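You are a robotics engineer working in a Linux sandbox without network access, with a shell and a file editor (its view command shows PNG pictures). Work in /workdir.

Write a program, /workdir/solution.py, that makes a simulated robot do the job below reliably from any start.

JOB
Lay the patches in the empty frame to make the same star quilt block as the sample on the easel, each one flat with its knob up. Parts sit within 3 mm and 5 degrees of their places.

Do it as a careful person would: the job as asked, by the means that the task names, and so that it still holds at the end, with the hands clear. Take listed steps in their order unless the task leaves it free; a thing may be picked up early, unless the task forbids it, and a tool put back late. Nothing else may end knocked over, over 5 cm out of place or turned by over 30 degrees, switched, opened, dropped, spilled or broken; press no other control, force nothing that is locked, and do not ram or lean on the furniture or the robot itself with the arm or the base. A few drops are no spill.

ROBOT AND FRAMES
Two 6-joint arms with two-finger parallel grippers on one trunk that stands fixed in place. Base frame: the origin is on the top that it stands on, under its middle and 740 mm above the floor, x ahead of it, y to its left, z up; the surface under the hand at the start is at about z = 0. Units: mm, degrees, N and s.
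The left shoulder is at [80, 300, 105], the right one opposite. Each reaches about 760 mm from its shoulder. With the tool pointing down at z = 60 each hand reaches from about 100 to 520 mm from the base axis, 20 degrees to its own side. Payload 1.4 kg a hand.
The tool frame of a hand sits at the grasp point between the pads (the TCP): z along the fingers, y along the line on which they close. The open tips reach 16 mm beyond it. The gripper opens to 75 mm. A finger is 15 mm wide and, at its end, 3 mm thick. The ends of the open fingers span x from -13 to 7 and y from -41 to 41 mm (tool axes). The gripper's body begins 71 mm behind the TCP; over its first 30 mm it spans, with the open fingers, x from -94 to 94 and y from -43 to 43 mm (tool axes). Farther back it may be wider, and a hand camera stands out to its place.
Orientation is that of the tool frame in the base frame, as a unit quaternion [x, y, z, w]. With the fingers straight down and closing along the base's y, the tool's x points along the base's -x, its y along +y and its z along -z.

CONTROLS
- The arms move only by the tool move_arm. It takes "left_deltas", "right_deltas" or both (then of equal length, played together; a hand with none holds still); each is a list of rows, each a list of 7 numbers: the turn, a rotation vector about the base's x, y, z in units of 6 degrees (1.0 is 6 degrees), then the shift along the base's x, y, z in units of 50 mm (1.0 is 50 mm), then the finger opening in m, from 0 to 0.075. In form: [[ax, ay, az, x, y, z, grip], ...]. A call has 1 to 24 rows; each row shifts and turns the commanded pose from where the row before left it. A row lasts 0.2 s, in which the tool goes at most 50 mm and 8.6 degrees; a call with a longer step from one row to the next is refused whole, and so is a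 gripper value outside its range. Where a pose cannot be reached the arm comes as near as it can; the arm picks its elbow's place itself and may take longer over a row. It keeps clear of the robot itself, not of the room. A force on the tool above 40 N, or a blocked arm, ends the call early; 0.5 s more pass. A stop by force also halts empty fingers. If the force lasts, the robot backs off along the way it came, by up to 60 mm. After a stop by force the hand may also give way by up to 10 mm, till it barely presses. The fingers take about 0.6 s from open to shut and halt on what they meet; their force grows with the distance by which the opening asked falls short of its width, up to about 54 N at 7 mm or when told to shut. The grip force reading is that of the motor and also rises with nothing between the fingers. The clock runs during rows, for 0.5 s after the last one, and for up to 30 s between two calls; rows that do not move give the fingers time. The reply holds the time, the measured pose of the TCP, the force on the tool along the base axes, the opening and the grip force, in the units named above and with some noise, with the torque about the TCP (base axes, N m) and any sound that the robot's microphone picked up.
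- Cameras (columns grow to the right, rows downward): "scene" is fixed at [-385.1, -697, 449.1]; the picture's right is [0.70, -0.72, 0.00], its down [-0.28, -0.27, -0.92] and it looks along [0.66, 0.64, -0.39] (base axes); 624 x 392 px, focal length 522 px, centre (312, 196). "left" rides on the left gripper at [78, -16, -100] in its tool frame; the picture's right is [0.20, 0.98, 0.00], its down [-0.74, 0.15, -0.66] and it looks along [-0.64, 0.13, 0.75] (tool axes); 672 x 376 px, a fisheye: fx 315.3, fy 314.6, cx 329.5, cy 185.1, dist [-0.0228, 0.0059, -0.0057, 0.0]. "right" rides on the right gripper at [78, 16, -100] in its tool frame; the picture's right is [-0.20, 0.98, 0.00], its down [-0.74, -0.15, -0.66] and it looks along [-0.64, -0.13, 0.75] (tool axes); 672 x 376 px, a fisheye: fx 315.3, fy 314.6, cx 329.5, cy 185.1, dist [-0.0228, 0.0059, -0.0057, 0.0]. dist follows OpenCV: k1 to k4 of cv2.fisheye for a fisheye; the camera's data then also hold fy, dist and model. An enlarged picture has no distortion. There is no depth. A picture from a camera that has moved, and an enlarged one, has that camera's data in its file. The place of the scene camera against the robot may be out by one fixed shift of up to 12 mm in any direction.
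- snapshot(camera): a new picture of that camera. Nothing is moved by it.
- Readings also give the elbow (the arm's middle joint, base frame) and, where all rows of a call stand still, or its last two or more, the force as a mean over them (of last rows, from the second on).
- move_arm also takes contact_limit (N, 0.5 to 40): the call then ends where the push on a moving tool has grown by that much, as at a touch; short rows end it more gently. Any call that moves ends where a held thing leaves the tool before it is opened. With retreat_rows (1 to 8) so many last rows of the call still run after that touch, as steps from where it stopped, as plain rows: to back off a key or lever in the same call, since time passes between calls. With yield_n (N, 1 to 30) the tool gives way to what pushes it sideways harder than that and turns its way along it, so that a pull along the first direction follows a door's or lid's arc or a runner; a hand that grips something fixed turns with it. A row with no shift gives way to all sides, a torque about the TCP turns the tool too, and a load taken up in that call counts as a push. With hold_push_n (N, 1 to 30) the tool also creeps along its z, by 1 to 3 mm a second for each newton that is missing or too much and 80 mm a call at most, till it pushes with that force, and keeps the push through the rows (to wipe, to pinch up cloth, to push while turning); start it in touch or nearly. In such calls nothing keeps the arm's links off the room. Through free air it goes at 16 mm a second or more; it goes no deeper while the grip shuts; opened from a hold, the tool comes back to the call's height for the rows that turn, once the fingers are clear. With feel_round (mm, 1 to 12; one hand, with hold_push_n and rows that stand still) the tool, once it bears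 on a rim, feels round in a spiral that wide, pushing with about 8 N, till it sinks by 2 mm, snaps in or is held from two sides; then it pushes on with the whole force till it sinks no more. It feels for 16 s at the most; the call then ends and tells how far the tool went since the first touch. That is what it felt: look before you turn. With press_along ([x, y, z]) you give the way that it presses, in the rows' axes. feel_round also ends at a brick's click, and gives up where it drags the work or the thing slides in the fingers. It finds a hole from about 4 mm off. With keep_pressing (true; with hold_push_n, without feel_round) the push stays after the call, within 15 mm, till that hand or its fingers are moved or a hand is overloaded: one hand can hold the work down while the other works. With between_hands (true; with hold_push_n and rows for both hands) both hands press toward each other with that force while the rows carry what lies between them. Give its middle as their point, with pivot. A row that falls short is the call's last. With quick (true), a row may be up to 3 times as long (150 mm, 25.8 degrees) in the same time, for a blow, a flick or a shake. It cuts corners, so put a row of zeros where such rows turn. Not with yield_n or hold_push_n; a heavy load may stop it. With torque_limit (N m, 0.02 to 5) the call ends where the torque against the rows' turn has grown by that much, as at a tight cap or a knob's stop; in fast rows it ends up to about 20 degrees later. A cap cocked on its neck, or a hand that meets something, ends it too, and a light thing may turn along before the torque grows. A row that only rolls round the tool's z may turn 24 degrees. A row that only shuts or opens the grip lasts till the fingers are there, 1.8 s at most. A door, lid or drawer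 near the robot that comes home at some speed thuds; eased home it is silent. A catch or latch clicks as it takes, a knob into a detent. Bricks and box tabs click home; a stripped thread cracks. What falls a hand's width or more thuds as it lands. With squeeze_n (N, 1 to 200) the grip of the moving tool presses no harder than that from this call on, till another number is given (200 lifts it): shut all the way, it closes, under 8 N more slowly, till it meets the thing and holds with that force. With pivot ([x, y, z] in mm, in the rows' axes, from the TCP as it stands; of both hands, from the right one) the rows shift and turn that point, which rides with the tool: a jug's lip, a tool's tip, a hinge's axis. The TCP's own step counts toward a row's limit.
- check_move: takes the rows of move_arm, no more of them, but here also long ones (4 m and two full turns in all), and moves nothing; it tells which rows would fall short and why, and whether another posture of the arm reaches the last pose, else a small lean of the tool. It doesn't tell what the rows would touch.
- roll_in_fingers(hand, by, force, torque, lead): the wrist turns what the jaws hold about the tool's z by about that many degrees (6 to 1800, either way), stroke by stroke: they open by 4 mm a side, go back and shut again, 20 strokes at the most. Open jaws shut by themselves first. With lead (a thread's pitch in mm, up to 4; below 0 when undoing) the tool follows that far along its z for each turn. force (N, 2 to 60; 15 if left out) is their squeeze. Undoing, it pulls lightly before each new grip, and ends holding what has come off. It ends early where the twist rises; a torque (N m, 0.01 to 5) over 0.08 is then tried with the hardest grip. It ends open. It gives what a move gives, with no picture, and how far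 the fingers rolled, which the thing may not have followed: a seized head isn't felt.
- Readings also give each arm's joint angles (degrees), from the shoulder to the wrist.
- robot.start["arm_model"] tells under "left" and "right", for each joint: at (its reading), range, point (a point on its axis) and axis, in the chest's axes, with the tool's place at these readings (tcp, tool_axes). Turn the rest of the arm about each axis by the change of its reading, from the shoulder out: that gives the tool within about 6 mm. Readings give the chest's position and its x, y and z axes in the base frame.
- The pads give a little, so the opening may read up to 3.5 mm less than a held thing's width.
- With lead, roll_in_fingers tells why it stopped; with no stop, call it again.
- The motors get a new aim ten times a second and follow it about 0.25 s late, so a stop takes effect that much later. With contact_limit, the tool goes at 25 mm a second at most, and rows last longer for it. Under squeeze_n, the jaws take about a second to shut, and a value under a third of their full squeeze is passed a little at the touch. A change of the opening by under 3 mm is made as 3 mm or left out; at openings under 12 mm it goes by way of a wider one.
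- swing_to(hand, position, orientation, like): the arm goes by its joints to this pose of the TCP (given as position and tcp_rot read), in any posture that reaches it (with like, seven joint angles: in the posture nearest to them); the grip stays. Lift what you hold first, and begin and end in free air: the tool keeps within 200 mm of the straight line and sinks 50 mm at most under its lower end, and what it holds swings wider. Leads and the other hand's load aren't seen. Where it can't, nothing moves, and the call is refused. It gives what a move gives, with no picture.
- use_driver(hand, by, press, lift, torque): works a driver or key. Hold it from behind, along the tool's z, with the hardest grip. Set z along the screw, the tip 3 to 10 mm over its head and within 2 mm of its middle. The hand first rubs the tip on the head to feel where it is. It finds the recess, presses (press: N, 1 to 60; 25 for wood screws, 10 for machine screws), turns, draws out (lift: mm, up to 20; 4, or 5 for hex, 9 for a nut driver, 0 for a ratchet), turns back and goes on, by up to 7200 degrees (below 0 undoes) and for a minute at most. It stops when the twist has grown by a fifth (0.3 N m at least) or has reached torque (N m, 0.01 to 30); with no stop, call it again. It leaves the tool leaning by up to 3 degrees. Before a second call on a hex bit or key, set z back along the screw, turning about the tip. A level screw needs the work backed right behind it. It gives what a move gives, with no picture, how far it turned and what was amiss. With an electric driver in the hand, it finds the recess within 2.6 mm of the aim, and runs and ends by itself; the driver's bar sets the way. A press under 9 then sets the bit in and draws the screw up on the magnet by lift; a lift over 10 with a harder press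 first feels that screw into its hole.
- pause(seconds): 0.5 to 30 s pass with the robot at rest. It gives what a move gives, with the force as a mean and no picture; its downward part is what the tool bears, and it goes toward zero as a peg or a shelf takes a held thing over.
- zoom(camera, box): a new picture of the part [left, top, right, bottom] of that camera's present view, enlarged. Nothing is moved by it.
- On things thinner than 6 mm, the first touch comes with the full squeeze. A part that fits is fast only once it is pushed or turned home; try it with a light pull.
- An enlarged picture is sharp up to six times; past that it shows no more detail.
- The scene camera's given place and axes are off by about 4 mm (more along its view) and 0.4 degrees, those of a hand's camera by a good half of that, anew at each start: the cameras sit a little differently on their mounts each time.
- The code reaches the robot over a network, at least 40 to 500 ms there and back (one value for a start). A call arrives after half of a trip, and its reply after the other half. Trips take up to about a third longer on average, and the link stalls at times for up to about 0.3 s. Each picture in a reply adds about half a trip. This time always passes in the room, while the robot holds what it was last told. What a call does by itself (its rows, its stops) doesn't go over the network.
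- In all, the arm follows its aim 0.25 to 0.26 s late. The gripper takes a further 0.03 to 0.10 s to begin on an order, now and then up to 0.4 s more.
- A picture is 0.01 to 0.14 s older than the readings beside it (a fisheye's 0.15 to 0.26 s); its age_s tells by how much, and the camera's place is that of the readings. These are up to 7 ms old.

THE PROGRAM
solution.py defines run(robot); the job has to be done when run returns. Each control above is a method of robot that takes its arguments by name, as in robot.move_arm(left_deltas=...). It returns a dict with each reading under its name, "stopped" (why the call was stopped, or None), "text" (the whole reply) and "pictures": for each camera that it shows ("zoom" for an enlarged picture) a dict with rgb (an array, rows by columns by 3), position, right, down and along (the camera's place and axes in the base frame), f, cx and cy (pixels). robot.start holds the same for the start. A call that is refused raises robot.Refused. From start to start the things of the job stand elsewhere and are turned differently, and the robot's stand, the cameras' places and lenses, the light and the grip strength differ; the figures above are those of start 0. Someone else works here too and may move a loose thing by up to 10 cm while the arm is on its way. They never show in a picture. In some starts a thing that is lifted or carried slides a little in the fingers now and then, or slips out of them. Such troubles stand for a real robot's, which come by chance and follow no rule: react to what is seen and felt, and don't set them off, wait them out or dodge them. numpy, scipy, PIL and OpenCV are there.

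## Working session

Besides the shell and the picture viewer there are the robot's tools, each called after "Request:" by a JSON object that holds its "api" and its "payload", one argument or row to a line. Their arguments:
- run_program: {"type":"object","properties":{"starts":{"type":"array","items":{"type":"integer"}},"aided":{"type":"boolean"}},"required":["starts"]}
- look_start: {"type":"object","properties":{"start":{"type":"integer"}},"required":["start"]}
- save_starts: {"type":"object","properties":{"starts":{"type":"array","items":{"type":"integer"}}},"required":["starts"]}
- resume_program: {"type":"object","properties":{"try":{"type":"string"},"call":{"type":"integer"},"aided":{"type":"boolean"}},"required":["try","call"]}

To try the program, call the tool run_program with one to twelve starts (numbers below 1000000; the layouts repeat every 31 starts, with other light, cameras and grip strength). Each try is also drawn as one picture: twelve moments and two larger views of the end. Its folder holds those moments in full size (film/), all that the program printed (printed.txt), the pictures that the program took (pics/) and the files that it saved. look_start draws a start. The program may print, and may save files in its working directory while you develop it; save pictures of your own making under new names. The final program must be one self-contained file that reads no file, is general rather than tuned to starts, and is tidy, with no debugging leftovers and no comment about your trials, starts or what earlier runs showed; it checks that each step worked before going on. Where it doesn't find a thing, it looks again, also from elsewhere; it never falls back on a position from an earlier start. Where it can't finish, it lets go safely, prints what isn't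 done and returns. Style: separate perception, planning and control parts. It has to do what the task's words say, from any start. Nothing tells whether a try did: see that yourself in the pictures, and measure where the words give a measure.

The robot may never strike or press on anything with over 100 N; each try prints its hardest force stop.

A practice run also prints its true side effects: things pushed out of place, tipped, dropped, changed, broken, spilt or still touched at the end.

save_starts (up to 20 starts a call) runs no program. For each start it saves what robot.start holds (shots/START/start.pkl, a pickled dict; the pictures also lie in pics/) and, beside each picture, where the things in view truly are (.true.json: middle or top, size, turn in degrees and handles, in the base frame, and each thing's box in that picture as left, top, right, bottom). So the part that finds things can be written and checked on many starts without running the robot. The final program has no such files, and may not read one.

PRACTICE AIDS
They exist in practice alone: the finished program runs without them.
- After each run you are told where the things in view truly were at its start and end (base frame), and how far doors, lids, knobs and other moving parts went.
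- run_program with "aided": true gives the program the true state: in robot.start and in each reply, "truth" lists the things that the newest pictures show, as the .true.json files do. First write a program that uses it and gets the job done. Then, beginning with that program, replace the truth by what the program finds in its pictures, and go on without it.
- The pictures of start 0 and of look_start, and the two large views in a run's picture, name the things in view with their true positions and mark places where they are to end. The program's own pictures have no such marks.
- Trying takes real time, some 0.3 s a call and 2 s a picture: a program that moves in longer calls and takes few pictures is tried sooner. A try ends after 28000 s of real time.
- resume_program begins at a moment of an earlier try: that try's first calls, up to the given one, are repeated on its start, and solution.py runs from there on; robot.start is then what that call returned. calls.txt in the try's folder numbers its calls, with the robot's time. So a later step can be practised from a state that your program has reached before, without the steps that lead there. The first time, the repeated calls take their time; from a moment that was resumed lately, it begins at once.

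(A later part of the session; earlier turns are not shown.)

```bash
cd /workdir && ls && ls src dev && wc -l src/* && cat src/g_job.py
```

```text
dev
pics
runs
shots
solution.py
src
start0
dev:
an1.py
an2.py
an3.py
at.py
build.py
chart1.pkl
chart11.pkl
chart13.pkl
chart14.pkl
chart20.pkl
chart4.pkl
cmp.py
crop.py
ed.py
err14.pkl
ev.py
exp_lib.py
fing.py
fing2.py
fit0.py
hist.py
hue.py
kin.py
lay.py
lib.py
m0.jpg
m12.jpg
m18.jpg
m24.jpg
m30.jpg
m6.jpg
mont.py
picks.pkl
pos.png
reach.py
reach3.pkl
rec.py
rechart.py
rect.py
sheet.py
sum.py
surv.py
survey_only.py
t.jpg
t1.jpg
t1.py
t10.py
t11.py
t12.py
t13.py
t14.py
t15.py
t16.py
t17.py
t18.py
t19.py
t2.py
t20.py
t21.py
t22.py
t23.py
t24.py
t25.py
t26.py
t27.py
t28.py
t29.py
t3.py
t30.py
t31.py
t32.py
t33.py
t34.py
t35.py
t36.py
t37.py
t38.py
t39.py
t4.py
t40.py
t41.py
t42.py
t43.py
t44.py
t5.py
t5b.py
t6.py
t7.py
t8.py
t9.py
tips.py
tr.sh
tt.py
tv.py
view.py
x_app.py
x_faults.py
x_fine.py
x_reach.py
x_reach2.py
x_reach3.py
x_swing.py
x_tip.py
yaws.py

src:
a_base.py
b_things.py
c_see.py
d_find.py
e_plan.py
f_control.py
g_job.py
   227 src/a_base.py
   124 src/b_things.py
   380 src/c_see.py
   380 src/d_find.py
   230 src/e_plan.py
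   194 src/f_control.py
   555 src/g_job.py
  2090 total

# ======================================================================================
# The job
# ======================================================================================

# Viewpoints about an arm's own axis: azimuth, radius, height, roll and lean.
SURVEY = [(0, 300, 130, 0, 0), (-15, 370, 120, -70, 0), (-35, 360, 170, 0, 20),
          (-65, 260, 130, -60, 0), (-30, 190, 125, 0, 0), (30, 190, 125, 0, 0),
          (65, 230, 130, 75, 0), (42, 340, 165, 0, 18), (25, 340, 120, 70, 0),
          (5, 330, 190, 0, 22)]
SECOND_SURVEY = [(-20, 380, 130, -20, 15), (-50, 360, 120, 0, 8), (0, 200, 140, 80, 0),
                 (55, 300, 140, -30, 0), (30, 370, 130, 0, 10), (0, 300, 130, -45, 0)]
LOOKS_BEHIND = [(90, 180, 130, 100, 0), (-100, 210, 130, -90, 0)]
SAMPLE_LOOKS = [(azimuth, 400, 215, 0, 58) for azimuth in (-30, -10, 10, 25, 40)]
PARKED = (-50, 210, 130, 0, 0)
# Spots at which to look for a missing patch: radius, then azimuths.
SEARCH_RINGS = {530: (-42, -20, 2, 25), 360: (-70, -35, 0, 35), 190: (-100, -45, 10, 65)}
STAGES = (("corner",), ("large",), ("centre",), ("blue", "green"))
HOVER = THICKNESS + 3.0
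ASLANT = 4.0 * DEG
SLID_FAR = doubt(2.5, 2.5, 6.0, 8.0)
FALLEN_REACH, FALLEN_HEIGHTS = 130.0, np.arange(0, 23, 2.0)
MOST_STEPS, MOST_TROUBLES, MOST_TRIES = 120, 24, 4


class Held:
    """A patch in the fingers, kept in the axes of the hand's camera."""

    def __init__(self, arm, kind, origin):
        self.arm, self.kind, self.origin = arm, kind, origin
        self.in_tool = inverse(arm.pose) @ origin
        self.in_camera, self.pattern = None, None

    def study(self):
        """Measure how it lies in the fingers; until then, only the place of its knob is sure."""
        picture = self.arm.look(NEAR)
        patch = Thing(self.kind, picture.tool @ self.in_tool)
        self.remember(picture, self.measure(picture, patch, doubt(2.0, 1.5, 1.5, 4.0)))

    def tool_for(self, pose):
        return pose @ inverse(self.in_tool)

    def remember(self, picture, patch):
        self.in_camera = inverse(picture.pose) @ patch.pose
        self.in_tool = inverse(picture.tool) @ patch.pose
        self.pattern = pattern_of(picture, patch)
        #D show(picture, patch)

    def measure(self, picture, patch, spread, others=()):
        found = fit(picture, patch, spread, others)
        if support_of(found) < 0.8:
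            wider = fit(picture, patch, SLID_FAR, others)
            if support_of(wider) > min(support_of(found) + 0.25, 0.9):
                found, spread = wider, SLID_FAR
        #D note('inhand', found and (difference(found.pose, patch.pose) * UN, found.support, found.shown))
        if not self.arm.holds or support_of(found) < 0.5:
            raise Trouble(f"the {self.kind} patch is not seen in the hand")
        return Thing(self.kind, with_knob_rim(picture, found, spread))

    def seen_in(self, picture, neighbours=(), resting=False):
        """The patch in a new picture; it is measured anew only if it has slid in the fingers."""
        patch = Thing(self.kind, picture.pose @ self.in_camera)
        self.in_tool = inverse(picture.tool) @ patch.pose
        slide = slide_of(picture, patch, self.pattern)
        if np.linalg.norm(slide) > (0.9 if resting else 0.45):
            patch = self.measure(picture, patch, doubt(0.5, 0.5, 0.7, 1.0), neighbours)
            if not resting:
                self.remember(picture, patch)
        elif resting:
            patch.pose = patch.pose @ flat_pose(0, 0, slide[2] * SLIDE_STEP[2])
        #D show(picture, patch)
        return patch

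    def rests_on_floor(self, pose):
        """Correct its depth, which one picture tells least well; the pose is in the frame's axes."""
        ray = apply(inverse(self.in_camera), np.zeros(3)) - [0, 0, THICKNESS]
        step = pose_of(place=ray / ray[2] * min(FLOOR + 0.6 - pose[2, 3], 0))
        self.in_camera, self.in_tool = self.in_camera @ step, self.in_tool @ step
        return pose @ step


class Job:
    def __init__(self, robot):
        self.arms = [Arm(robot, hand) for hand in HANDS]
        self.planner = Planner(self.arms)
        self.frame, self.loose, self.places, self.bare = None, [], [], None
        self.busy, self.held = None, None
        self.frame_here = None         # the frame's pose as the busy hand first saw it from close by
        self.last_seen = None          # where a patch that has gone missing was last
        self.unfound = 0               # how many patches the last search did not find
        self.inspected = False

    def use(self, arm):
        """Let one arm work, with the other out of its way."""
        if self.busy not in (None, arm):
            self.busy.travel(self.busy.polar(*PARKED))
        self.busy = arm

    def pictures(self, views, box=WIDE):
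        """Pictures from these arms' poses; a pose that is not reached is left out."""
        for arm, tool in views:
            try:
                self.use(arm)
                arm.grip = 20.0
                arm.travel(tool)
            except Trouble:
                continue
            yield arm.look(box)

    def viewpoints(self, table):
        return [(arm, arm.polar(*at)) for arm in self.arms for at in table]

    def laid(self, frame_pose, but=None):
        return [Thing(place.kind, frame_pose @ place.laid) for place in self.places
                if place.laid is not None and place is not but]

    def missing(self):
        known = Counter(patch.kind for patch in self.loose + self.laid(self.frame.pose))
        return list((Counter(COUNTS) - known).elements())

    # ---- looking round ----

    def survey(self):
        pictures = []
        for table in (SURVEY, SECOND_SURVEY):
            pictures += self.pictures(self.viewpoints(table))
            self.frame, self.loose = chart(self.arms, pictures)
            #D note('chart', len(self.loose), self.frame and self.frame.pose[:2, 3], [a.errors[:6] / DEG for a in self.arms]); keep('chart', self.frame, self.loose, [a.errors for a in self.arms], [p.pose for p in pictures])
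            if self.frame:
                break
        else:
            raise Trouble("the empty frame was not found")
        self.frame.pose = flat_pose(*self.frame.pose[:2, 3], wrap(yaw_of(self.frame.pose), np.pi / 2))
        self.bare = bare_table(pictures, self.loose)

    def study_sample(self):
        """Read which colour each point of the star has."""
        views = self.viewpoints(SAMPLE_LOOKS)
        views.sort(key=lambda view: abs(apply(view[1], [0, 0, 230])[1] - self.frame.pose[1, 3]))
        votes = 0
        for picture in self.pictures(views, AHEAD):
            seen = read_sample(picture)
            #D note('sample', (), seen and (seen[0][:3, 3], seen[0][:3, 2], ''.join('?bg'[v] for v, (k, _) in zip(seen[1], star_places()) if not k)))
            if seen:
                votes = votes + seen[1]
                places = [Place(kind or {1: "blue", -1: "green"}.get(np.sign(vote)), pose)
                          for vote, (kind, pose) in zip(votes, star_places())]
                if Counter(place.kind for place in places) == COUNTS:
                    self.places = places
                    self.planner.solids.append(easel_solid(seen[0]))
                    return
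        raise Trouble("the sample could not be read")

    def look_for_patches(self, views):
        """Add the missing patches that lie flat on the table in these views; gives the pictures."""
        pictures = []
        for picture in self.pictures(views):
            pictures.append(picture)
            for sighting in find_patches(picture, tilt=1.0):
                self.add_loose(Thing(sighting.kind, sighting.on_table))
            #D note('search', self.missing())
            if len(self.missing()) <= self.unfound:
                break
        return pictures

    def look_round(self, spot):
        """Look at a spot from all sides; gives a patch that lies there amiss, or None."""
        pictures = self.look_for_patches(self.planner.views(spot, 4, 100))
        if len(self.missing()) <= self.unfound:
            return None
        known = self.loose + self.laid(self.frame.pose)
        for picture in pictures:
            if np.linalg.norm(spot - self.frame.pose[:2, 3]) < 200:
                with suppress(Trouble):
                    picture.pose = self.frame.pose @ inverse(self.sight_frame(picture)) @ picture.pose
            for patch in known:
                picture.hide(apply(patch.pose, patch.shape.knob))
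        for kind in dict.fromkeys(self.missing()):
            poses = [find_knob(pictures, kind, spot, FALLEN_REACH, FALLEN_HEIGHTS)]
            if SHAPES[kind] is POINT and pictures:
                for picture, patch in itertools.product(pictures, known):
                    if patch.kind == kind:
                        picture.hide(apply(patch.pose, POINT.corners))
                poses.insert(0, find_tipped(pictures, kind, spot, FALLEN_REACH))
            for pose in poses:
                if pose is not None:
                    return Thing(kind, pose)
        return None

    def sweep(self, near):
        """Views of the whole table, beginning near a spot."""
        spots = [arm.polar(azimuth, radius, 0)[:2, 3] for radius, azimuths in SEARCH_RINGS.items()
                 for arm in self.arms for azimuth in azimuths]
        for spot in sorted(spots, key=lambda spot: np.linalg.norm(spot - near)):
            yield from self.planner.views(spot, 1, 100)
        yield from self.viewpoints(LOOKS_BEHIND + SECOND_SURVEY)

    def search(self):
        """Look for missing patches: where one was last, in the frame, then all over the table."""
        middle = self.frame.pose[:2, 3]
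        spots = [] if self.last_seen is None else [self.last_seen, middle]
        for spot in spots:
            if fallen := self.look_round(spot):
                if tilt_of(fallen.pose) > ASLANT:
                    self.set_right(fallen)
                else:
                    self.clear_away(fallen)
                return
            if len(self.missing()) <= self.unfound:
                return
        self.look_for_patches(self.sweep([*spots, middle][0]))
        self.unfound = len(self.missing())

    def add_loose(self, patch):
        known = any(distance(patch.pose, other.pose) < 22 for other in self.loose)
        if patch.kind in self.missing() and not known and not overlap(patch, self.frame):
            self.loose.append(patch)

    def sight_frame(self, picture, again=False, but=None):
        """The frame's pose as this picture shows it; the pale and bright patches in it help."""
        found, starts = None, [(self.frame.pose, doubt(2.5, 2.5, 0.6, 0.7))]
        if again:
            starts.insert(0, (self.frame_here, doubt(1.0, 1.0, 0.25, 0.25)))
        for pose, spread in starts:
            if support_of(found) < 0.7:
                laid = self.laid(pose, but)
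                riders = [patch for patch in laid if patch.shape is not POINT]
                others = [patch for patch in laid if patch.shape is POINT]
                found = max(found, fit(picture, Thing("frame", pose), spread, others, riders),
                            key=support_of)
        #D note('frame', found and (difference(found.pose, self.frame.pose) * UN, found.support, found.shown))
        if support_of(found) < 0.6:
            raise Trouble("the frame is not where it was")
        #D show(picture, Thing('frame', found.pose))
        if not again:
            self.frame_here = found.pose
        return found.pose

    def measure(self, picture, frame, place):
        """The fit, in the frame's axes, of a laid patch of which the picture shows enough; or None."""
        patch, others = Thing(place.kind, frame @ place.laid), self.laid(frame, place)
        if patch.shape is POINT:
            found = fit_knob(picture, patch)
        else:
            found = fit(picture, patch, doubt(1.0, 0.3, 0.2, 1.5), others)
        if not found or found.shown < 0.5:
            return None
        #D show(picture, Thing(place.kind, found.pose))
        if not looks_like(picture, Thing(place.kind, found.pose), others):
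            found.support = 0.0
        found.pose = levelled(inverse(frame) @ found.pose, FLOOR)
        return found

    def inspect(self):
        """Measure the laid patches from several sides; where views disagree, one is not lying flat."""
        seen = {place: [] for place in self.places if place.laid is not None}
        for picture in self.pictures(self.planner.views(self.frame.pose[:2, 3], 5, 100)):
            with suppress(Trouble):
                frame = self.sight_frame(picture)
                for place, fits in seen.items():
                    if found := self.measure(picture, frame, place):
                        fits.append(found)
        for place, fits in seen.items():
            steps = [difference(found.pose, place.laid) for found in fits if found.support > 0.6]
            #D note('inspect', place.kind, (difference(place.laid, place.pose) * UN)[:2], [((difference(f.pose, place.laid) * UN)[[0, 1, 5]], f.support) for f in fits])
            middle = np.median([*steps, np.zeros(6)], 0)
            agreeing = sum(np.hypot(*(step - middle)[:2]) < 1.3 for step in steps)
            place.laid = nudged(place.laid, middle)
            if len(fits) > 1 and agreeing < len(fits) / 2 and place.tries < MOST_TRIES:
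                #D note('UNCLEAR', place.kind, place.pose[:2, 3])
                self.last_seen, place.laid = (self.frame.pose @ place.laid)[:2, 3], None
        self.inspected = True
        #D note('BLOCK', [(difference(p.laid, p.pose) * UN)[:2] for p in seen if p.laid is not None]); keep('block', [(p.kind, p.pose, p.laid) for p in self.places])

    # ---- taking and carrying ----

    def reach_over(self, move, opening=OPEN):
        self.use(move.arm)
        move.arm.grip = opening
        move.arm.travel(raised(move.patch.pose @ move.grip, APPROACH))
        self.last_seen = move.patch.pose[:2, 3]

    def pinch(self, move, pose):
        """Grip the knob of the patch that lies at this pose, and lift it."""
        arm = move.arm
        arm.settle(raised(pose @ move.grip, 16), 2.0)
        arm.come_down(pose @ move.grip, 16)
        held = Held(arm, move.patch.kind, pose)
        if inverse(held.in_tool)[2, 3] > move.grip[2, 3] + 6:
            raise Trouble("the fingers do not get down beside the knob")
        arm.set_grip(0.0)
        if not arm.holds:
            raise Trouble("the fingers missed the knob")
        self.held = held
        arm.rise(14)

    def take(self, move):
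        """Take a patch that lies flat on the table, after a close look, and measure it in the hand."""
        patch = move.patch
        self.reach_over(move)
        self.loose.remove(patch)
        picture = move.arm.look(NEAR)
        ray = patch.pose[:3, 3] - picture.eye
        found = max((fit(picture, patch, doubt(3.5, 2.0, 0.8, 4.0, ray, depth)) for depth in (7, 0)),
                    key=support_of)
        #D note('pick', found and (difference(found.pose, patch.pose) * UN, found.support, found.shown))
        if support_of(found) < 0.7 or not looks_like(picture, Thing(patch.kind, found.pose)):
            raise Trouble(f"the {patch.kind} patch is not where it was")
        #D show(picture, Thing(patch.kind, found.pose))
        self.pinch(move, levelled(found.pose, found.pose[2, 3]))
        self.held.study()

    def clear_away(self, patch):
        """Carry a patch that lies amiss to a free spot on the table, going by its knob alone."""
        self.last_seen = patch.pose[:2, 3]
        move = self.best_move(self.planner.choose, self.frame, [patch], [], self.spots)
        if move is None:
            raise Trouble(f"a {patch.kind} patch lies out of reach")
        #D note('MOVE', patch.kind, move.arm.hand, move.cost, patch.pose[:2, 3], move.goal[:2, 3], 'relay CLEAR', 'lean', np.arcsin(-move.grip[2, 0]) / DEG)
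        self.reach_over(move)
        picture = move.arm.look(MIDDLE)
        if overlap(patch, self.frame):
            pose = self.sight_frame(picture) @ inverse(self.frame.pose) @ patch.pose
        else:
            pose = find_knob([picture], patch.kind, self.last_seen, 20.0, [patch.pose[2, 3]])
        if pose is None:
            raise Trouble(f"the {patch.kind} patch is not where it was")
        self.inspected = False
        self.pinch(move, raised(pose, 1.5))
        self.set_aside(raised(move.goal, 1.5))

    def set_right(self, patch):
        """Carry a point that has fallen on its side to a free spot, and let it fall on its back."""
        standing = Thing(patch.kind, foot_of(patch.pose))
        self.last_seen = standing.pose[:2, 3]
        move = self.best_move(self.planner.righting, standing, self.spots(patch.kind))
        if move is None:
            raise Trouble(f"a {patch.kind} patch lies out of reach")
        #D note('MOVE', patch.kind, move.arm.hand, move.cost, patch.pose[:2, 3], move.goal[:2, 3], 'relay RIGHT', 'lean', np.arcsin(-move.grip[2, 0]) / DEG)
        self.reach_over(move, WIDE_OPEN)
        picture = move.arm.look(MIDDLE)
        pose, share = match_silhouette([picture], patch.kind, [patch.pose], 10.0)
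        #D note('corner', share, difference(pose, patch.pose)[:2]); show(picture, Thing(patch.kind, pose))
        if share < 0.3:
            raise Trouble(f"the {patch.kind} patch is not where it was")
        self.inspected = False
        self.pinch(move, foot_of(pose))
        self.set_aside(move.goal)

    def let_go(self):
        arm, self.held = self.busy, None
        arm.set_grip(OPEN - 3)
        arm.rise(26)

    def set_aside(self, pose):
        """Put the held patch down on the table; one that was not measured is then looked for."""
        held, arm = self.held, self.held.arm
        arm.travel(held.tool_for(raised(pose, 16)))
        if not arm.holds:
            raise Trouble(f"the {held.kind} patch has slipped out")
        if measured := held.pattern is not None:
            with suppress(Trouble):
                held.seen_in(arm.look(NEAR))
        arm.settle(held.tool_for(raised(pose, 12)), 2.5)
        arm.come_down(held.tool_for(pose), 12, press=2.5)
        if measured:
            self.loose.append(Thing(held.kind, levelled(arm.pose @ held.in_tool, pose[2, 3])))
        self.last_seen = pose[:2, 3]
        self.let_go()

    # ---- laying ----

    def glance(self, again=True, resting=False):
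        """The frame's pose, and the held patch in the frame's axes."""
        picture = self.held.arm.look(MIDDLE)
        patch = self.held.seen_in(picture, self.laid(self.frame_here) if resting else (), resting)
        picture.hide(apply(patch.pose, np.vstack([patch.shape.corners, patch.shape.knob])))
        frame = self.sight_frame(picture, again)
        return frame, inverse(frame) @ patch.pose

    def line_up(self, pose, frame):
        """Bring the held patch to a pose in free air over the frame; gives what glance gives."""
        for attempt in range(6):
            self.held.arm.settle(self.held.tool_for(frame @ pose), 0.7)
            frame, now = self.glance()
            #D note('hover', difference(pose, now) * UN)
            if size_of(difference(pose, now)) < 0.8 + 0.1 * attempt:
                break
        return frame, now

    def seat(self, place, goal):
        """Lower the held patch to the floor at its place; gives its pose, and how often it was blocked."""
        arm, outward = self.held.arm, place.outward
        entry = roomiest(Thing(place.kind, shifted(goal, -1.3 * outward)), self.laid(np.eye(4)))
        target = shifted(goal, 0.9 * outward) if outward.any() else entry
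        #D note('entry', difference(entry, goal) * UN, min([9] + [gap_between(footprint(Thing(place.kind, entry)), footprint(o)) for o in self.laid(np.eye(4))]))
        arm.travel(self.held.tool_for(self.frame.pose @ raised(entry, 26)))
        frame, now = self.glance(again=False)
        allowed, over, blocked, deeper = 1.5 if SHAPES[place.kind] is POINT else 1.0, entry, 0, 0.0
        for attempt in range(8):
            frame, above = self.line_up(raised(over, HOVER), frame)
            push = frame[:3, :3] @ outward * (7 + min(attempt, 3))
            arm.set_down(above[2, 3] - FLOOR + deeper, push)
            frame, now = self.glance(resting=True)
            #D note('down', difference(now, target) * UN)
            if now[2, 3] > FLOOR + 3.5 or tilt_of(now) > ASLANT:
                # It rests on a neighbour or a rail: go the way that it tips, or else try round about.
                tipped, blocked = np.r_[(now - above)[:2, 2], 0], blocked + 1
                if blocked == MOST_TRIES:
                    break
                if now[2, 3] < RAIL_TOP + 1:
                    deeper += 2.0
                if np.linalg.norm(tipped) > 2 * DEG:
                    over = shifted(over, 0.7 * tipped / np.linalg.norm(tipped))
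                else:
                    over = shifted(entry, 0.9 * rot([0, 0, 120 * DEG * blocked])[0] - 0.9 * outward)
            else:
                now = self.held.rests_on_floor(now)
                miss = difference(target, now)
                if np.hypot(*miss[:2]) < allowed and abs(miss[5]) < 2 * DEG:
                    return levelled(now, FLOOR), blocked
                over = shifted(over, 0.4 * miss[:3] * [1, 1, 0] * (outward == 0))
                allowed = min(allowed + 0.25, 2.0)
            arm.rise(14)
        raise Trouble(f"the {place.kind} patch does not go in")

    def lay(self, place, goal):
        """Seat the held patch, let go of it, and see that it has stayed and shifted no other."""
        arm, self.inspected = self.held.arm, False
        place.laid, blocked = self.seat(place, goal)
        place.tries += 1
        self.let_go()
        picture, stayed = arm.look(MIDDLE), False
        frame = self.sight_frame(picture, again=True, but=place)
        for other in self.places:
            if other is place or other.laid is not None and SHAPES[other.kind] is not POINT:
                found = self.measure(picture, frame, other)
                #D other is place and note('laid', found and (difference(found.pose, place.laid) * UN, found.support, found.shown))
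                if support_of(found) > (0.65 if other is place else 0.85):
                    if other is not place or (stayed := distance(found.pose, place.laid) < 2.0):
                        other.laid = found.pose
        if blocked or not stayed:
            self.inspect()

    # ---- the order of work ----

    def spots(self, kind):
        return free_spots(self.bare, self.arms, [self.frame, *self.loose], kind)

    def best_move(self, plan, *arguments):
        """The best move of a plan whose grip the controller can get to, or None."""
        for _ in range(40):
            move = plan(*arguments)
            if move is None:
                break
            self.use(move.arm)
            if move.arm.can_reach(move.patch.pose @ move.grip):
                return move
            self.planner.avoid(move.arm, move.patch.pose @ move.grip)
        return None

    def next_move(self):
        for kinds in STAGES:
            patches = [patch for patch in self.loose if patch.kind in kinds]
            places = [place for place in self.places if place.kind in kinds and place.laid is None]
            if move := self.best_move(self.planner.choose, self.frame, patches, places, self.spots):
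                return move
        return None

    def step(self):
        """Do the next thing; gives False when nothing is left that can be done."""
        off = [place for place in self.places if place.laid is not None
               and place.tries < MOST_TRIES and place.is_off(2.4, 3.5)]
        self.unfound = min(self.unfound, len(self.missing()))
        if len(self.missing()) > self.unfound:
            self.search()
        elif off:
            #D note('OFF', off[0].kind, difference(off[0].laid, off[0].pose) * UN)
            patch, off[0].laid = Thing(off[0].kind, self.frame.pose @ off[0].laid), None
            self.clear_away(patch)
        elif move := self.next_move():
            #D note('MOVE', move.patch.kind, move.arm.hand, move.cost, move.patch.pose[:2, 3], move.goal[:2, 3], 'lay' if move.place else 'relay', 'lean', np.arcsin(-move.grip[2, 0]) / DEG)
            self.take(move)
            if move.place:
                self.lay(move.place, move.goal)
            else:
                self.set_aside(move.goal)
        elif not self.inspected:
            self.inspect()
            self.unfound = 0
        else:
            return False
        return True

    def recover(self):
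        """After a trouble: put down what is held, and get the empty hand clear."""
        arm, held = self.busy, self.held
        if held:
            self.last_seen = (arm.pose @ held.in_tool)[:2, 3]
            arm.rise(14)
        if held and arm.holds:
            pose = self.planner.parking(arm, arm.pose, inverse(held.in_tool), self.spots(held.kind))
            self.set_aside(held.origin if pose is None else pose)
        else:
            self.let_go()

    def work(self):
        self.survey()
        self.study_sample()
        troubles, troubled = 0, False
        for _ in range(MOST_STEPS):
            try:
                if troubled:
                    self.recover()
                troubled = False
                if not self.step():
                    return
            except Trouble as trouble:
                #D note('TROUBLE', trouble)
                troubles, troubled = troubles + 1, True
                if troubles == MOST_TROUBLES:
                    raise
                self.planner.avoid(self.busy, self.busy.goal)

    def withdraw(self):
        """Put down what is still held, and park the arm that has been at work."""
        for _ in range(MOST_TRIES):
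            try:
                if self.held:
                    self.recover()
                self.use(None)
                return
            except Trouble:
                self.planner.avoid(self.busy, self.busy.goal)

    def left_undone(self):
        """A line for each place that is empty or whose patch is not within the tolerance."""
        for place in self.places:
            if place.laid is None:
                yield f"a {place.kind} patch is not in the frame"
            elif place.is_off(3.0, 5.0):
                yield f"a {place.kind} patch does not sit right"


def run(robot):
    #D robot = record(robot)
    job = Job(robot)
    try:
        job.work()
    except Trouble as trouble:
        print(f"Not done: {trouble}.")
    job.withdraw()
    for line in job.left_undone():
        print(f"Not done: {line}.")
    #D finish(); print('laid', sum(p.laid is not None for p in job.places), 'worst', max([0] + [round(distance(p.laid, p.pose), 1) for p in job.places if p.laid is not None]))
```

```bash
cd /workdir && cat src/a_base.py src/b_things.py
```

```text
"""Lay the quilt patches in the empty frame so that they match the sample on the easel.

The hand cameras survey the table, which also calibrates both arms. Each patch is then taken by
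its knob, measured in the hand, lined up with its place by sight and lowered. The outer ring goes
in first, against the frame's walls, which leaves the widest gap for the centre.

Parts: geometry, perception, planning, control, the job. Lengths are in mm; poses are 4 x 4.
"""
import itertools
from collections import Counter
from contextlib import suppress
from dataclasses import dataclass

import cv2
import numpy as np
from scipy.spatial.transform import Rotation

# ======================================================================================
# Geometry
# ======================================================================================

DEG = np.pi / 180
HANDS = ("left", "right")
TOOL_DOWN = np.diag([-1.0, 1.0, -1.0])


def rot(vector):
    return cv2.Rodrigues(np.asarray(vector, float))[0]


def rot_vector(matrix):
    return Rotation.from_matrix(matrix).as_rotvec()


def pose_of(turn=None, place=(0, 0, 0)):
    pose = np.eye(4)
    if turn is not None:
        pose[:3, :3] = turn
    pose[:3, 3] = place
    return pose


def flat_pose(x, y, yaw, z=0.0):
    return pose_of(rot([0, 0, yaw]), (x, y, z))


def inverse(pose):
    return pose_of(pose[:3, :3].T, -pose[:3, :3].T @ pose[:3, 3])


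def apply(pose, points):
    return np.asarray(points, float) @ pose[:3, :3].T + pose[:3, 3]


def shifted(pose, by):
    return pose_of(pose[:3, :3], pose[:3, 3] + by)


def raised(pose, by):
    return shifted(pose, (0, 0, by))


def nudged(pose, step):
    """The pose shifted by step[:3] and turned about its own origin by step[3:] (outer axes)."""
    return pose_of(rot(step[3:]) @ pose[:3, :3], pose[:3, 3] + step[:3])


def difference(pose, other):
    """The step that nudges other onto pose."""
    return np.r_[pose[:3, 3] - other[:3, 3], rot_vector(pose[:3, :3] @ other[:3, :3].T)]


def wrap(angle, period=2 * np.pi):
    return (angle + period / 2) % period - period / 2


def yaw_of(pose):
    return np.arctan2(pose[1, 0] - pose[0, 1], pose[0, 0] + pose[1, 1])


def tilt_of(pose):
    return np.arccos(np.clip(pose[2, 2], -1, 1))


def levelled(pose, z):
    return flat_pose(pose[0, 3], pose[1, 3], yaw_of(pose), z)


def distance(pose, other):
    return float(np.hypot(*(pose[:2, 3] - other[:2, 3])))


def tool_turn(yaw, lean=0.0):
    """Fingers down, camera looking along yaw, fingertips swung that way by lean."""
    return rot([0, 0, yaw]) @ rot([0, -lean, 0]) @ TOOL_DOWN


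class Kinematics:
    """One arm's joints, and how the true hand differs from what its motors read."""

    JOINTS = [0, 1, 3, 4, 5, 6]
    SQUARE = np.array([0, 0, 90, 0, 90, 0]) * DEG
    # Expected errors: joint zeros, sag of the pitch joints, camera shift and turn, tilt of the mount.
    ERROR_SIZES = np.r_[np.array([1, 1.5, 1.5, 2.5, 2.5, 2.5]) * DEG, [0.4 * DEG] * 4,
                        [2.0] * 3, [0.3 * DEG] * 3, 0.3 * DEG, 1.5 * DEG]

    def __init__(self, start, hand):
        model, chest = start["arm_model"][hand], np.array(start["chest position"])
        self.known = np.array(model["at"])[self.JOINTS] * DEG
        self.limits = np.array(model["range"])[self.JOINTS] * DEG
        self.points = np.array(model["point"])[self.JOINTS] + chest
        axes = np.array(model["axis"])[self.JOINTS]
        self.axes = axes / np.linalg.norm(axes, axis=1)[:, None]
        turn = Rotation.from_matrix(np.array(model["tool_axes"]).T).as_matrix()
        self.tool = pose_of(turn, np.array(model["tcp"]) + chest)
        self.errors = np.zeros(len(self.ERROR_SIZES))

        tool, points, axes = self.chain(self.SQUARE)
        self.base, self.inward = points[0, :2], -np.sign(points[0, 1])
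        self.signs = np.sign(axes[range(6), [2, 1, 1, 1, 2, 0]])
        wrist = np.r_[points[4, 0], points[5, 1:]]
        self.square_turn = tool[:3, :3]
        self.wrist_in_tool = apply(inverse(tool), wrist)
        self.shoulder = np.array([points[1, 0] - self.base[0], points[1, 2]])
        self.upper_arm = points[2, 2] - points[1, 2]
        self.forearm = (points[3] - points[2])[::2]
        self.wrist_link = wrist[0] - points[3, 0]

    def chain(self, joints):
        """The tool's pose, and a point on each joint's axis with that axis."""
        link, points, axes = np.eye(4), [], []
        for point, axis, angle in zip(self.points, self.axes, joints - self.known):
            points.append(apply(link, point))
            axes.append(link[:3, :3] @ axis)
            turn = rot(axis * angle)
            link = link @ pose_of(turn, point - turn @ point)
        return link @ self.tool, np.array(points), np.array(axes)

    def solve(self, tool):
        """The joint angles for poses, elbow up; beyond reach the elbow comes out straight."""
        x, y, z = np.moveaxis(tool[..., :3, :3] @ self.wrist_in_tool + tool[..., :3, 3], -1, 0)
        x, y = x - self.base[0], y - self.base[1]
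        azimuth = np.arctan2(y, x)
        m = np.moveaxis(tool[..., :3, :3] @ self.square_turn.T, (-2, -1), (0, 1))
        radial = np.cos(azimuth) * m[0] + np.sin(azimuth) * m[1]
        across = np.cos(azimuth) * m[1] - np.sin(azimuth) * m[0]
        pitch, swing = np.arctan2(-m[2, 0], radial[0]), np.arcsin(np.clip(across[0], -1, 1))
        roll = np.arctan2(-across[2], across[1])
        ahead = np.hypot(x, y) - self.wrist_link * np.cos(pitch) - self.shoulder[0]
        up = z + self.wrist_link * np.sin(pitch) - self.shoulder[1]
        first, second = self.upper_arm, np.hypot(*self.forearm)
        cosine = (ahead ** 2 + up ** 2 - first ** 2 - second ** 2) / (2 * first * second)
        bend = np.arccos(np.clip(cosine, -1, 1))
        shoulder = np.arctan2(ahead, up) - np.arctan2(second * np.sin(bend),
                                                      first + second * np.cos(bend))
        elbow = bend - np.arctan2(*self.forearm)
        angles = np.stack([azimuth, shoulder, elbow, pitch - shoulder - elbow, swing, roll], -1)
        return self.SQUARE + self.signs * angles

    def room(self, joints):
        """How far the tightest joint is from its end, or the elbow from straight."""
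        straight = joints[..., 2] - self.SQUARE[2] + np.arctan2(*self.forearm) - 15 * DEG
        ends = np.minimum(joints - self.limits[:, 0], self.limits[:, 1] - joints)
        return np.minimum(ends.min(-1), straight)

    def offsets(self, joints, errors):
        """True minus read joint angles: fixed zeros, and sag that grows with each load's lever."""
        upper = joints[1]
        fore = upper + joints[2] - np.pi / 2
        hand = np.cos(fore + joints[3])
        sag = errors[6:10]
        return errors[:6] + [0, sag[0] * np.sin(upper) + sag[1] * np.cos(fore),
                             sag[2] * np.cos(fore), sag[3] * hand, 0, 0]

    def mount(self, errors):
        """The tilt of the whole arm about its foot."""
        foot = flat_pose(*self.base, 0)
        return foot @ pose_of(rot([*errors[16:], 0])) @ inverse(foot)

    def correction(self, joints, errors=None):
        """What takes a pose as read at these joint angles to the true one."""
        errors = self.errors if errors is None else errors
        true = self.mount(errors) @ self.chain(joints + self.offsets(joints, errors))[0]
        return true @ inverse(self.chain(joints)[0])

    def camera_pose(self, joints, read, errors=None):
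        errors = self.errors if errors is None else errors
        return self.correction(joints, errors) @ read @ pose_of(rot(errors[13:16]), errors[10:13])

    def true_joints(self, tool):
        return self.solve(inverse(self.mount(self.errors)) @ tool)

    def reading_for(self, tool):
        """What the motors read when the hand truly has this pose."""
        joints = self.true_joints(tool)
        return inverse(self.correction(joints - self.offsets(joints, self.errors))) @ tool

    def polar(self, azimuth, radius, z, roll=0.0, lean=0.0):
        """A tool pose about the arm's own axis; angles in degrees, positive toward the other arm."""
        inward = self.inward * DEG
        x, y = self.base + radius * np.array([np.cos(azimuth * inward), np.sin(azimuth * inward)])
        return pose_of(tool_turn((azimuth + roll) * inward, lean * DEG), (x, y, z))

    def to_polar(self, tool):
        """Azimuth, radius, height, roll about the vertical and the lean that is left."""
        out = tool[:2, 3] - self.base
        azimuth = np.arctan2(out[1], out[0])
        turn = rot([0, 0, -azimuth]) @ tool[:3, :3] @ TOOL_DOWN
        roll = yaw_of(turn)
        lean = rot_vector(turn @ rot([0, 0, -roll]))
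        return np.r_[azimuth, np.hypot(*out), tool[2, 3], roll, lean[:2]]

    def from_polar(self, values):
        azimuth, radius, z, roll = values[:4]
        turn = rot([0, 0, azimuth]) @ rot(np.r_[values[4:], 0]) @ rot([0, 0, roll]) @ TOOL_DOWN
        x, y = self.base + radius * np.array([np.cos(azimuth), np.sin(azimuth)])
        return pose_of(turn, (x, y, z))

    def eased(self, reading):
        """The pose with the least extra tilt that brings it within reach, or else the joints' end."""
        joints, margin = self.solve(reading), 1.5 * DEG
        axis = np.r_[0, 0, 0, np.sin(joints[0]), -np.cos(joints[0]), 0]
        for tilt in sorted(np.arange(-20, 40, 0.5) * DEG, key=abs):
            if self.room(self.solve(nudged(reading, tilt * axis))) > margin:
                return nudged(reading, tilt * axis)
        within = np.clip(joints, *(self.limits + [margin, -margin]).T)
        return self.chain(within)[0] @ inverse(self.chain(joints)[0]) @ reading

# ======================================================================================
# The things
# ======================================================================================

CELL = 45.0
THICKNESS = 8.0
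KNOB_RADIUS, KNOB_MIDDLE, KNOB_TOP = 6.0, 15.0, 22.0
KNOB_RIM = 4.55            # how far from its axis the rounded top of a held knob is seen to end
FLOOR, RAIL_TOP = 8.0, 14.0
INNER, OUTER = 90.5, 108.5


def square(half):
    return half * np.array([[-1.0, -1.0], [1.0, -1.0], [1.0, 1.0], [-1.0, 1.0]])


def circle(radius, count=12):
    angles = np.arange(count) * 2 * np.pi / count
    return radius * np.c_[np.cos(angles), np.sin(angles)]


def at_height(points, z):
    return np.c_[points, np.full(len(points), z)]


def sides(outline):
    """Start, end and outward normal of each side of an anticlockwise outline."""
    ends = np.roll(outline, -1, axis=0)
    along = ends - outline
    return outline, ends, along[:, ::-1] * [1, -1] / np.linalg.norm(along, axis=1)[:, None]


def outside_by(outline, points):
    """How far points lie beyond the sides of a convex outline (below zero: inside)."""
    starts, _, normals = sides(outline)
    return (points[:, :2] @ normals.T - (starts * normals).sum(1)).max(1)


def prism(outline, bottom, top):
    """An upright convex solid as half-spaces (normal, offset)."""
    starts, _, normals = sides(outline)
    walls = np.c_[normals, np.zeros(len(normals)), (starts * normals).sum(1)]
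    return np.vstack([walls, [0, 0, 1, top], [0, 0, -1, -bottom]])


def grid(half, step):
    line = np.arange(-half, half + step / 2, step)
    return np.stack(np.meshgrid(line, line), -1).reshape(-1, 2)


class PatchShape:
    """A flat piece; its origin is on its underside, under the knob."""

    def __init__(self, outline, symmetry):
        self.outline = np.array(outline, float)
        self.period = 2 * np.pi / symmetry
        self.radius = np.linalg.norm(self.outline, axis=1).max()
        self.top, self.rounding = THICKNESS, 0.5
        self.walls = [(*side, 0.0) for side in zip(*sides(self.outline))]
        self.solids = [prism(self.outline, 0.3, THICKNESS - 0.3),
                       prism(circle(KNOB_RADIUS + 1.0), THICKNESS, KNOB_TOP + 1.0)]
        self.corners = np.vstack([at_height(self.outline, 0), at_height(self.outline, THICKNESS)])
        self.knob = np.vstack([at_height(circle(KNOB_RADIUS), z) for z in (THICKNESS, KNOB_TOP)])
        points = grid(self.radius, self.radius / 14)
        self.face = at_height(points[outside_by(self.outline, points) < -2.5], THICKNESS)


class FrameShape:
    """Four rails round a floor; its origin is on the table, under its middle."""

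    def __init__(self):
        self.period = np.pi / 2
        self.radius = OUTER * np.sqrt(2)
        self.top, self.rounding = RAIL_TOP, 0.6
        self.outline = square(OUTER)
        self.walls = [(*side, 0.0) for side in zip(*sides(square(OUTER)))]
        self.walls += [(*side, FLOOR) for side in zip(*sides(square(INNER)[::-1]))]
        rail = np.array([[INNER, -OUTER], [OUTER, -OUTER], [OUTER, OUTER], [INNER, OUTER]])
        turns = [rot([0, 0, k * np.pi / 2])[:2, :2] for k in range(4)]
        self.solids = [prism(rail @ turn.T, 0.3, RAIL_TOP - 0.3) for turn in turns]
        along = np.linspace(-OUTER + 8, OUTER - 8, 45)
        across = (INNER + OUTER) / 2 + np.resize([-5, 0, 5], len(along))
        self.face = at_height(np.vstack([np.c_[across, along] @ turn.T for turn in turns]), RAIL_TOP)


POINT = PatchShape([[-12.68, -12.68], [30.61, -12.68], [-12.68, 30.61]], 1)
SHAPES = {"centre": PatchShape(square(44.5), 4),
          "corner": PatchShape(square(22.0), 4),
          "large": PatchShape([[-43.79, -18.14], [43.79, -18.14], [0.0, 25.65]], 1),
          "blue": POINT, "green": POINT, "frame": FrameShape()}
COUNTS = {"centre": 1, "corner": 4, "large": 4, "blue": 4, "green": 4}


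def star_places():
    """The kind and the pose in the frame of each patch of the block; None for a star's point."""
    middle = 1.5 * CELL
    places = [("centre", flat_pose(0, 0, 0, FLOOR))]
    for side in range(4):
        turn = flat_pose(0, 0, side * np.pi / 2, FLOOR)
        inset = 13.18
        places += [("corner", turn @ flat_pose(middle, middle, 0)),
                   ("large", turn @ flat_pose(2 * CELL - 18.64, 0, np.pi / 2)),
                   (None, turn @ flat_pose(CELL + inset, inset - CELL, 0)),
                   (None, turn @ flat_pose(CELL + inset, CELL - inset, -np.pi / 2))]
    return places


# The hand in tool axes: a finger's tip and root (y counted from its pad), and the gripper's body.
FINGER = (np.array([[8, 0, 16], [8, 4, 16], [-3, -0.5, 16], [-3, 4, 16], [-17, -0.5, 5],
                    [8, 9, -12], [8, 0, -12], [-26, -0.5, -12]]),
          np.array([[8, 6, -2], [8, 0, -2], [-20, -0.5, -2], [8, 28, -50], [8, 28, -72],
                    [8, 0, -72], [-46, -0.5, -40], [-30, 24, -60]]))
HAND_BODY = np.array([[x, y, z] for x, z in ((-30, -66), (12, -66), (12, -125)) for y in (-50, 50)])


@dataclass(eq=False)
class Thing:
    kind: str
    pose: np.ndarray

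    @property
    def shape(self):
        return SHAPES[self.kind]
```

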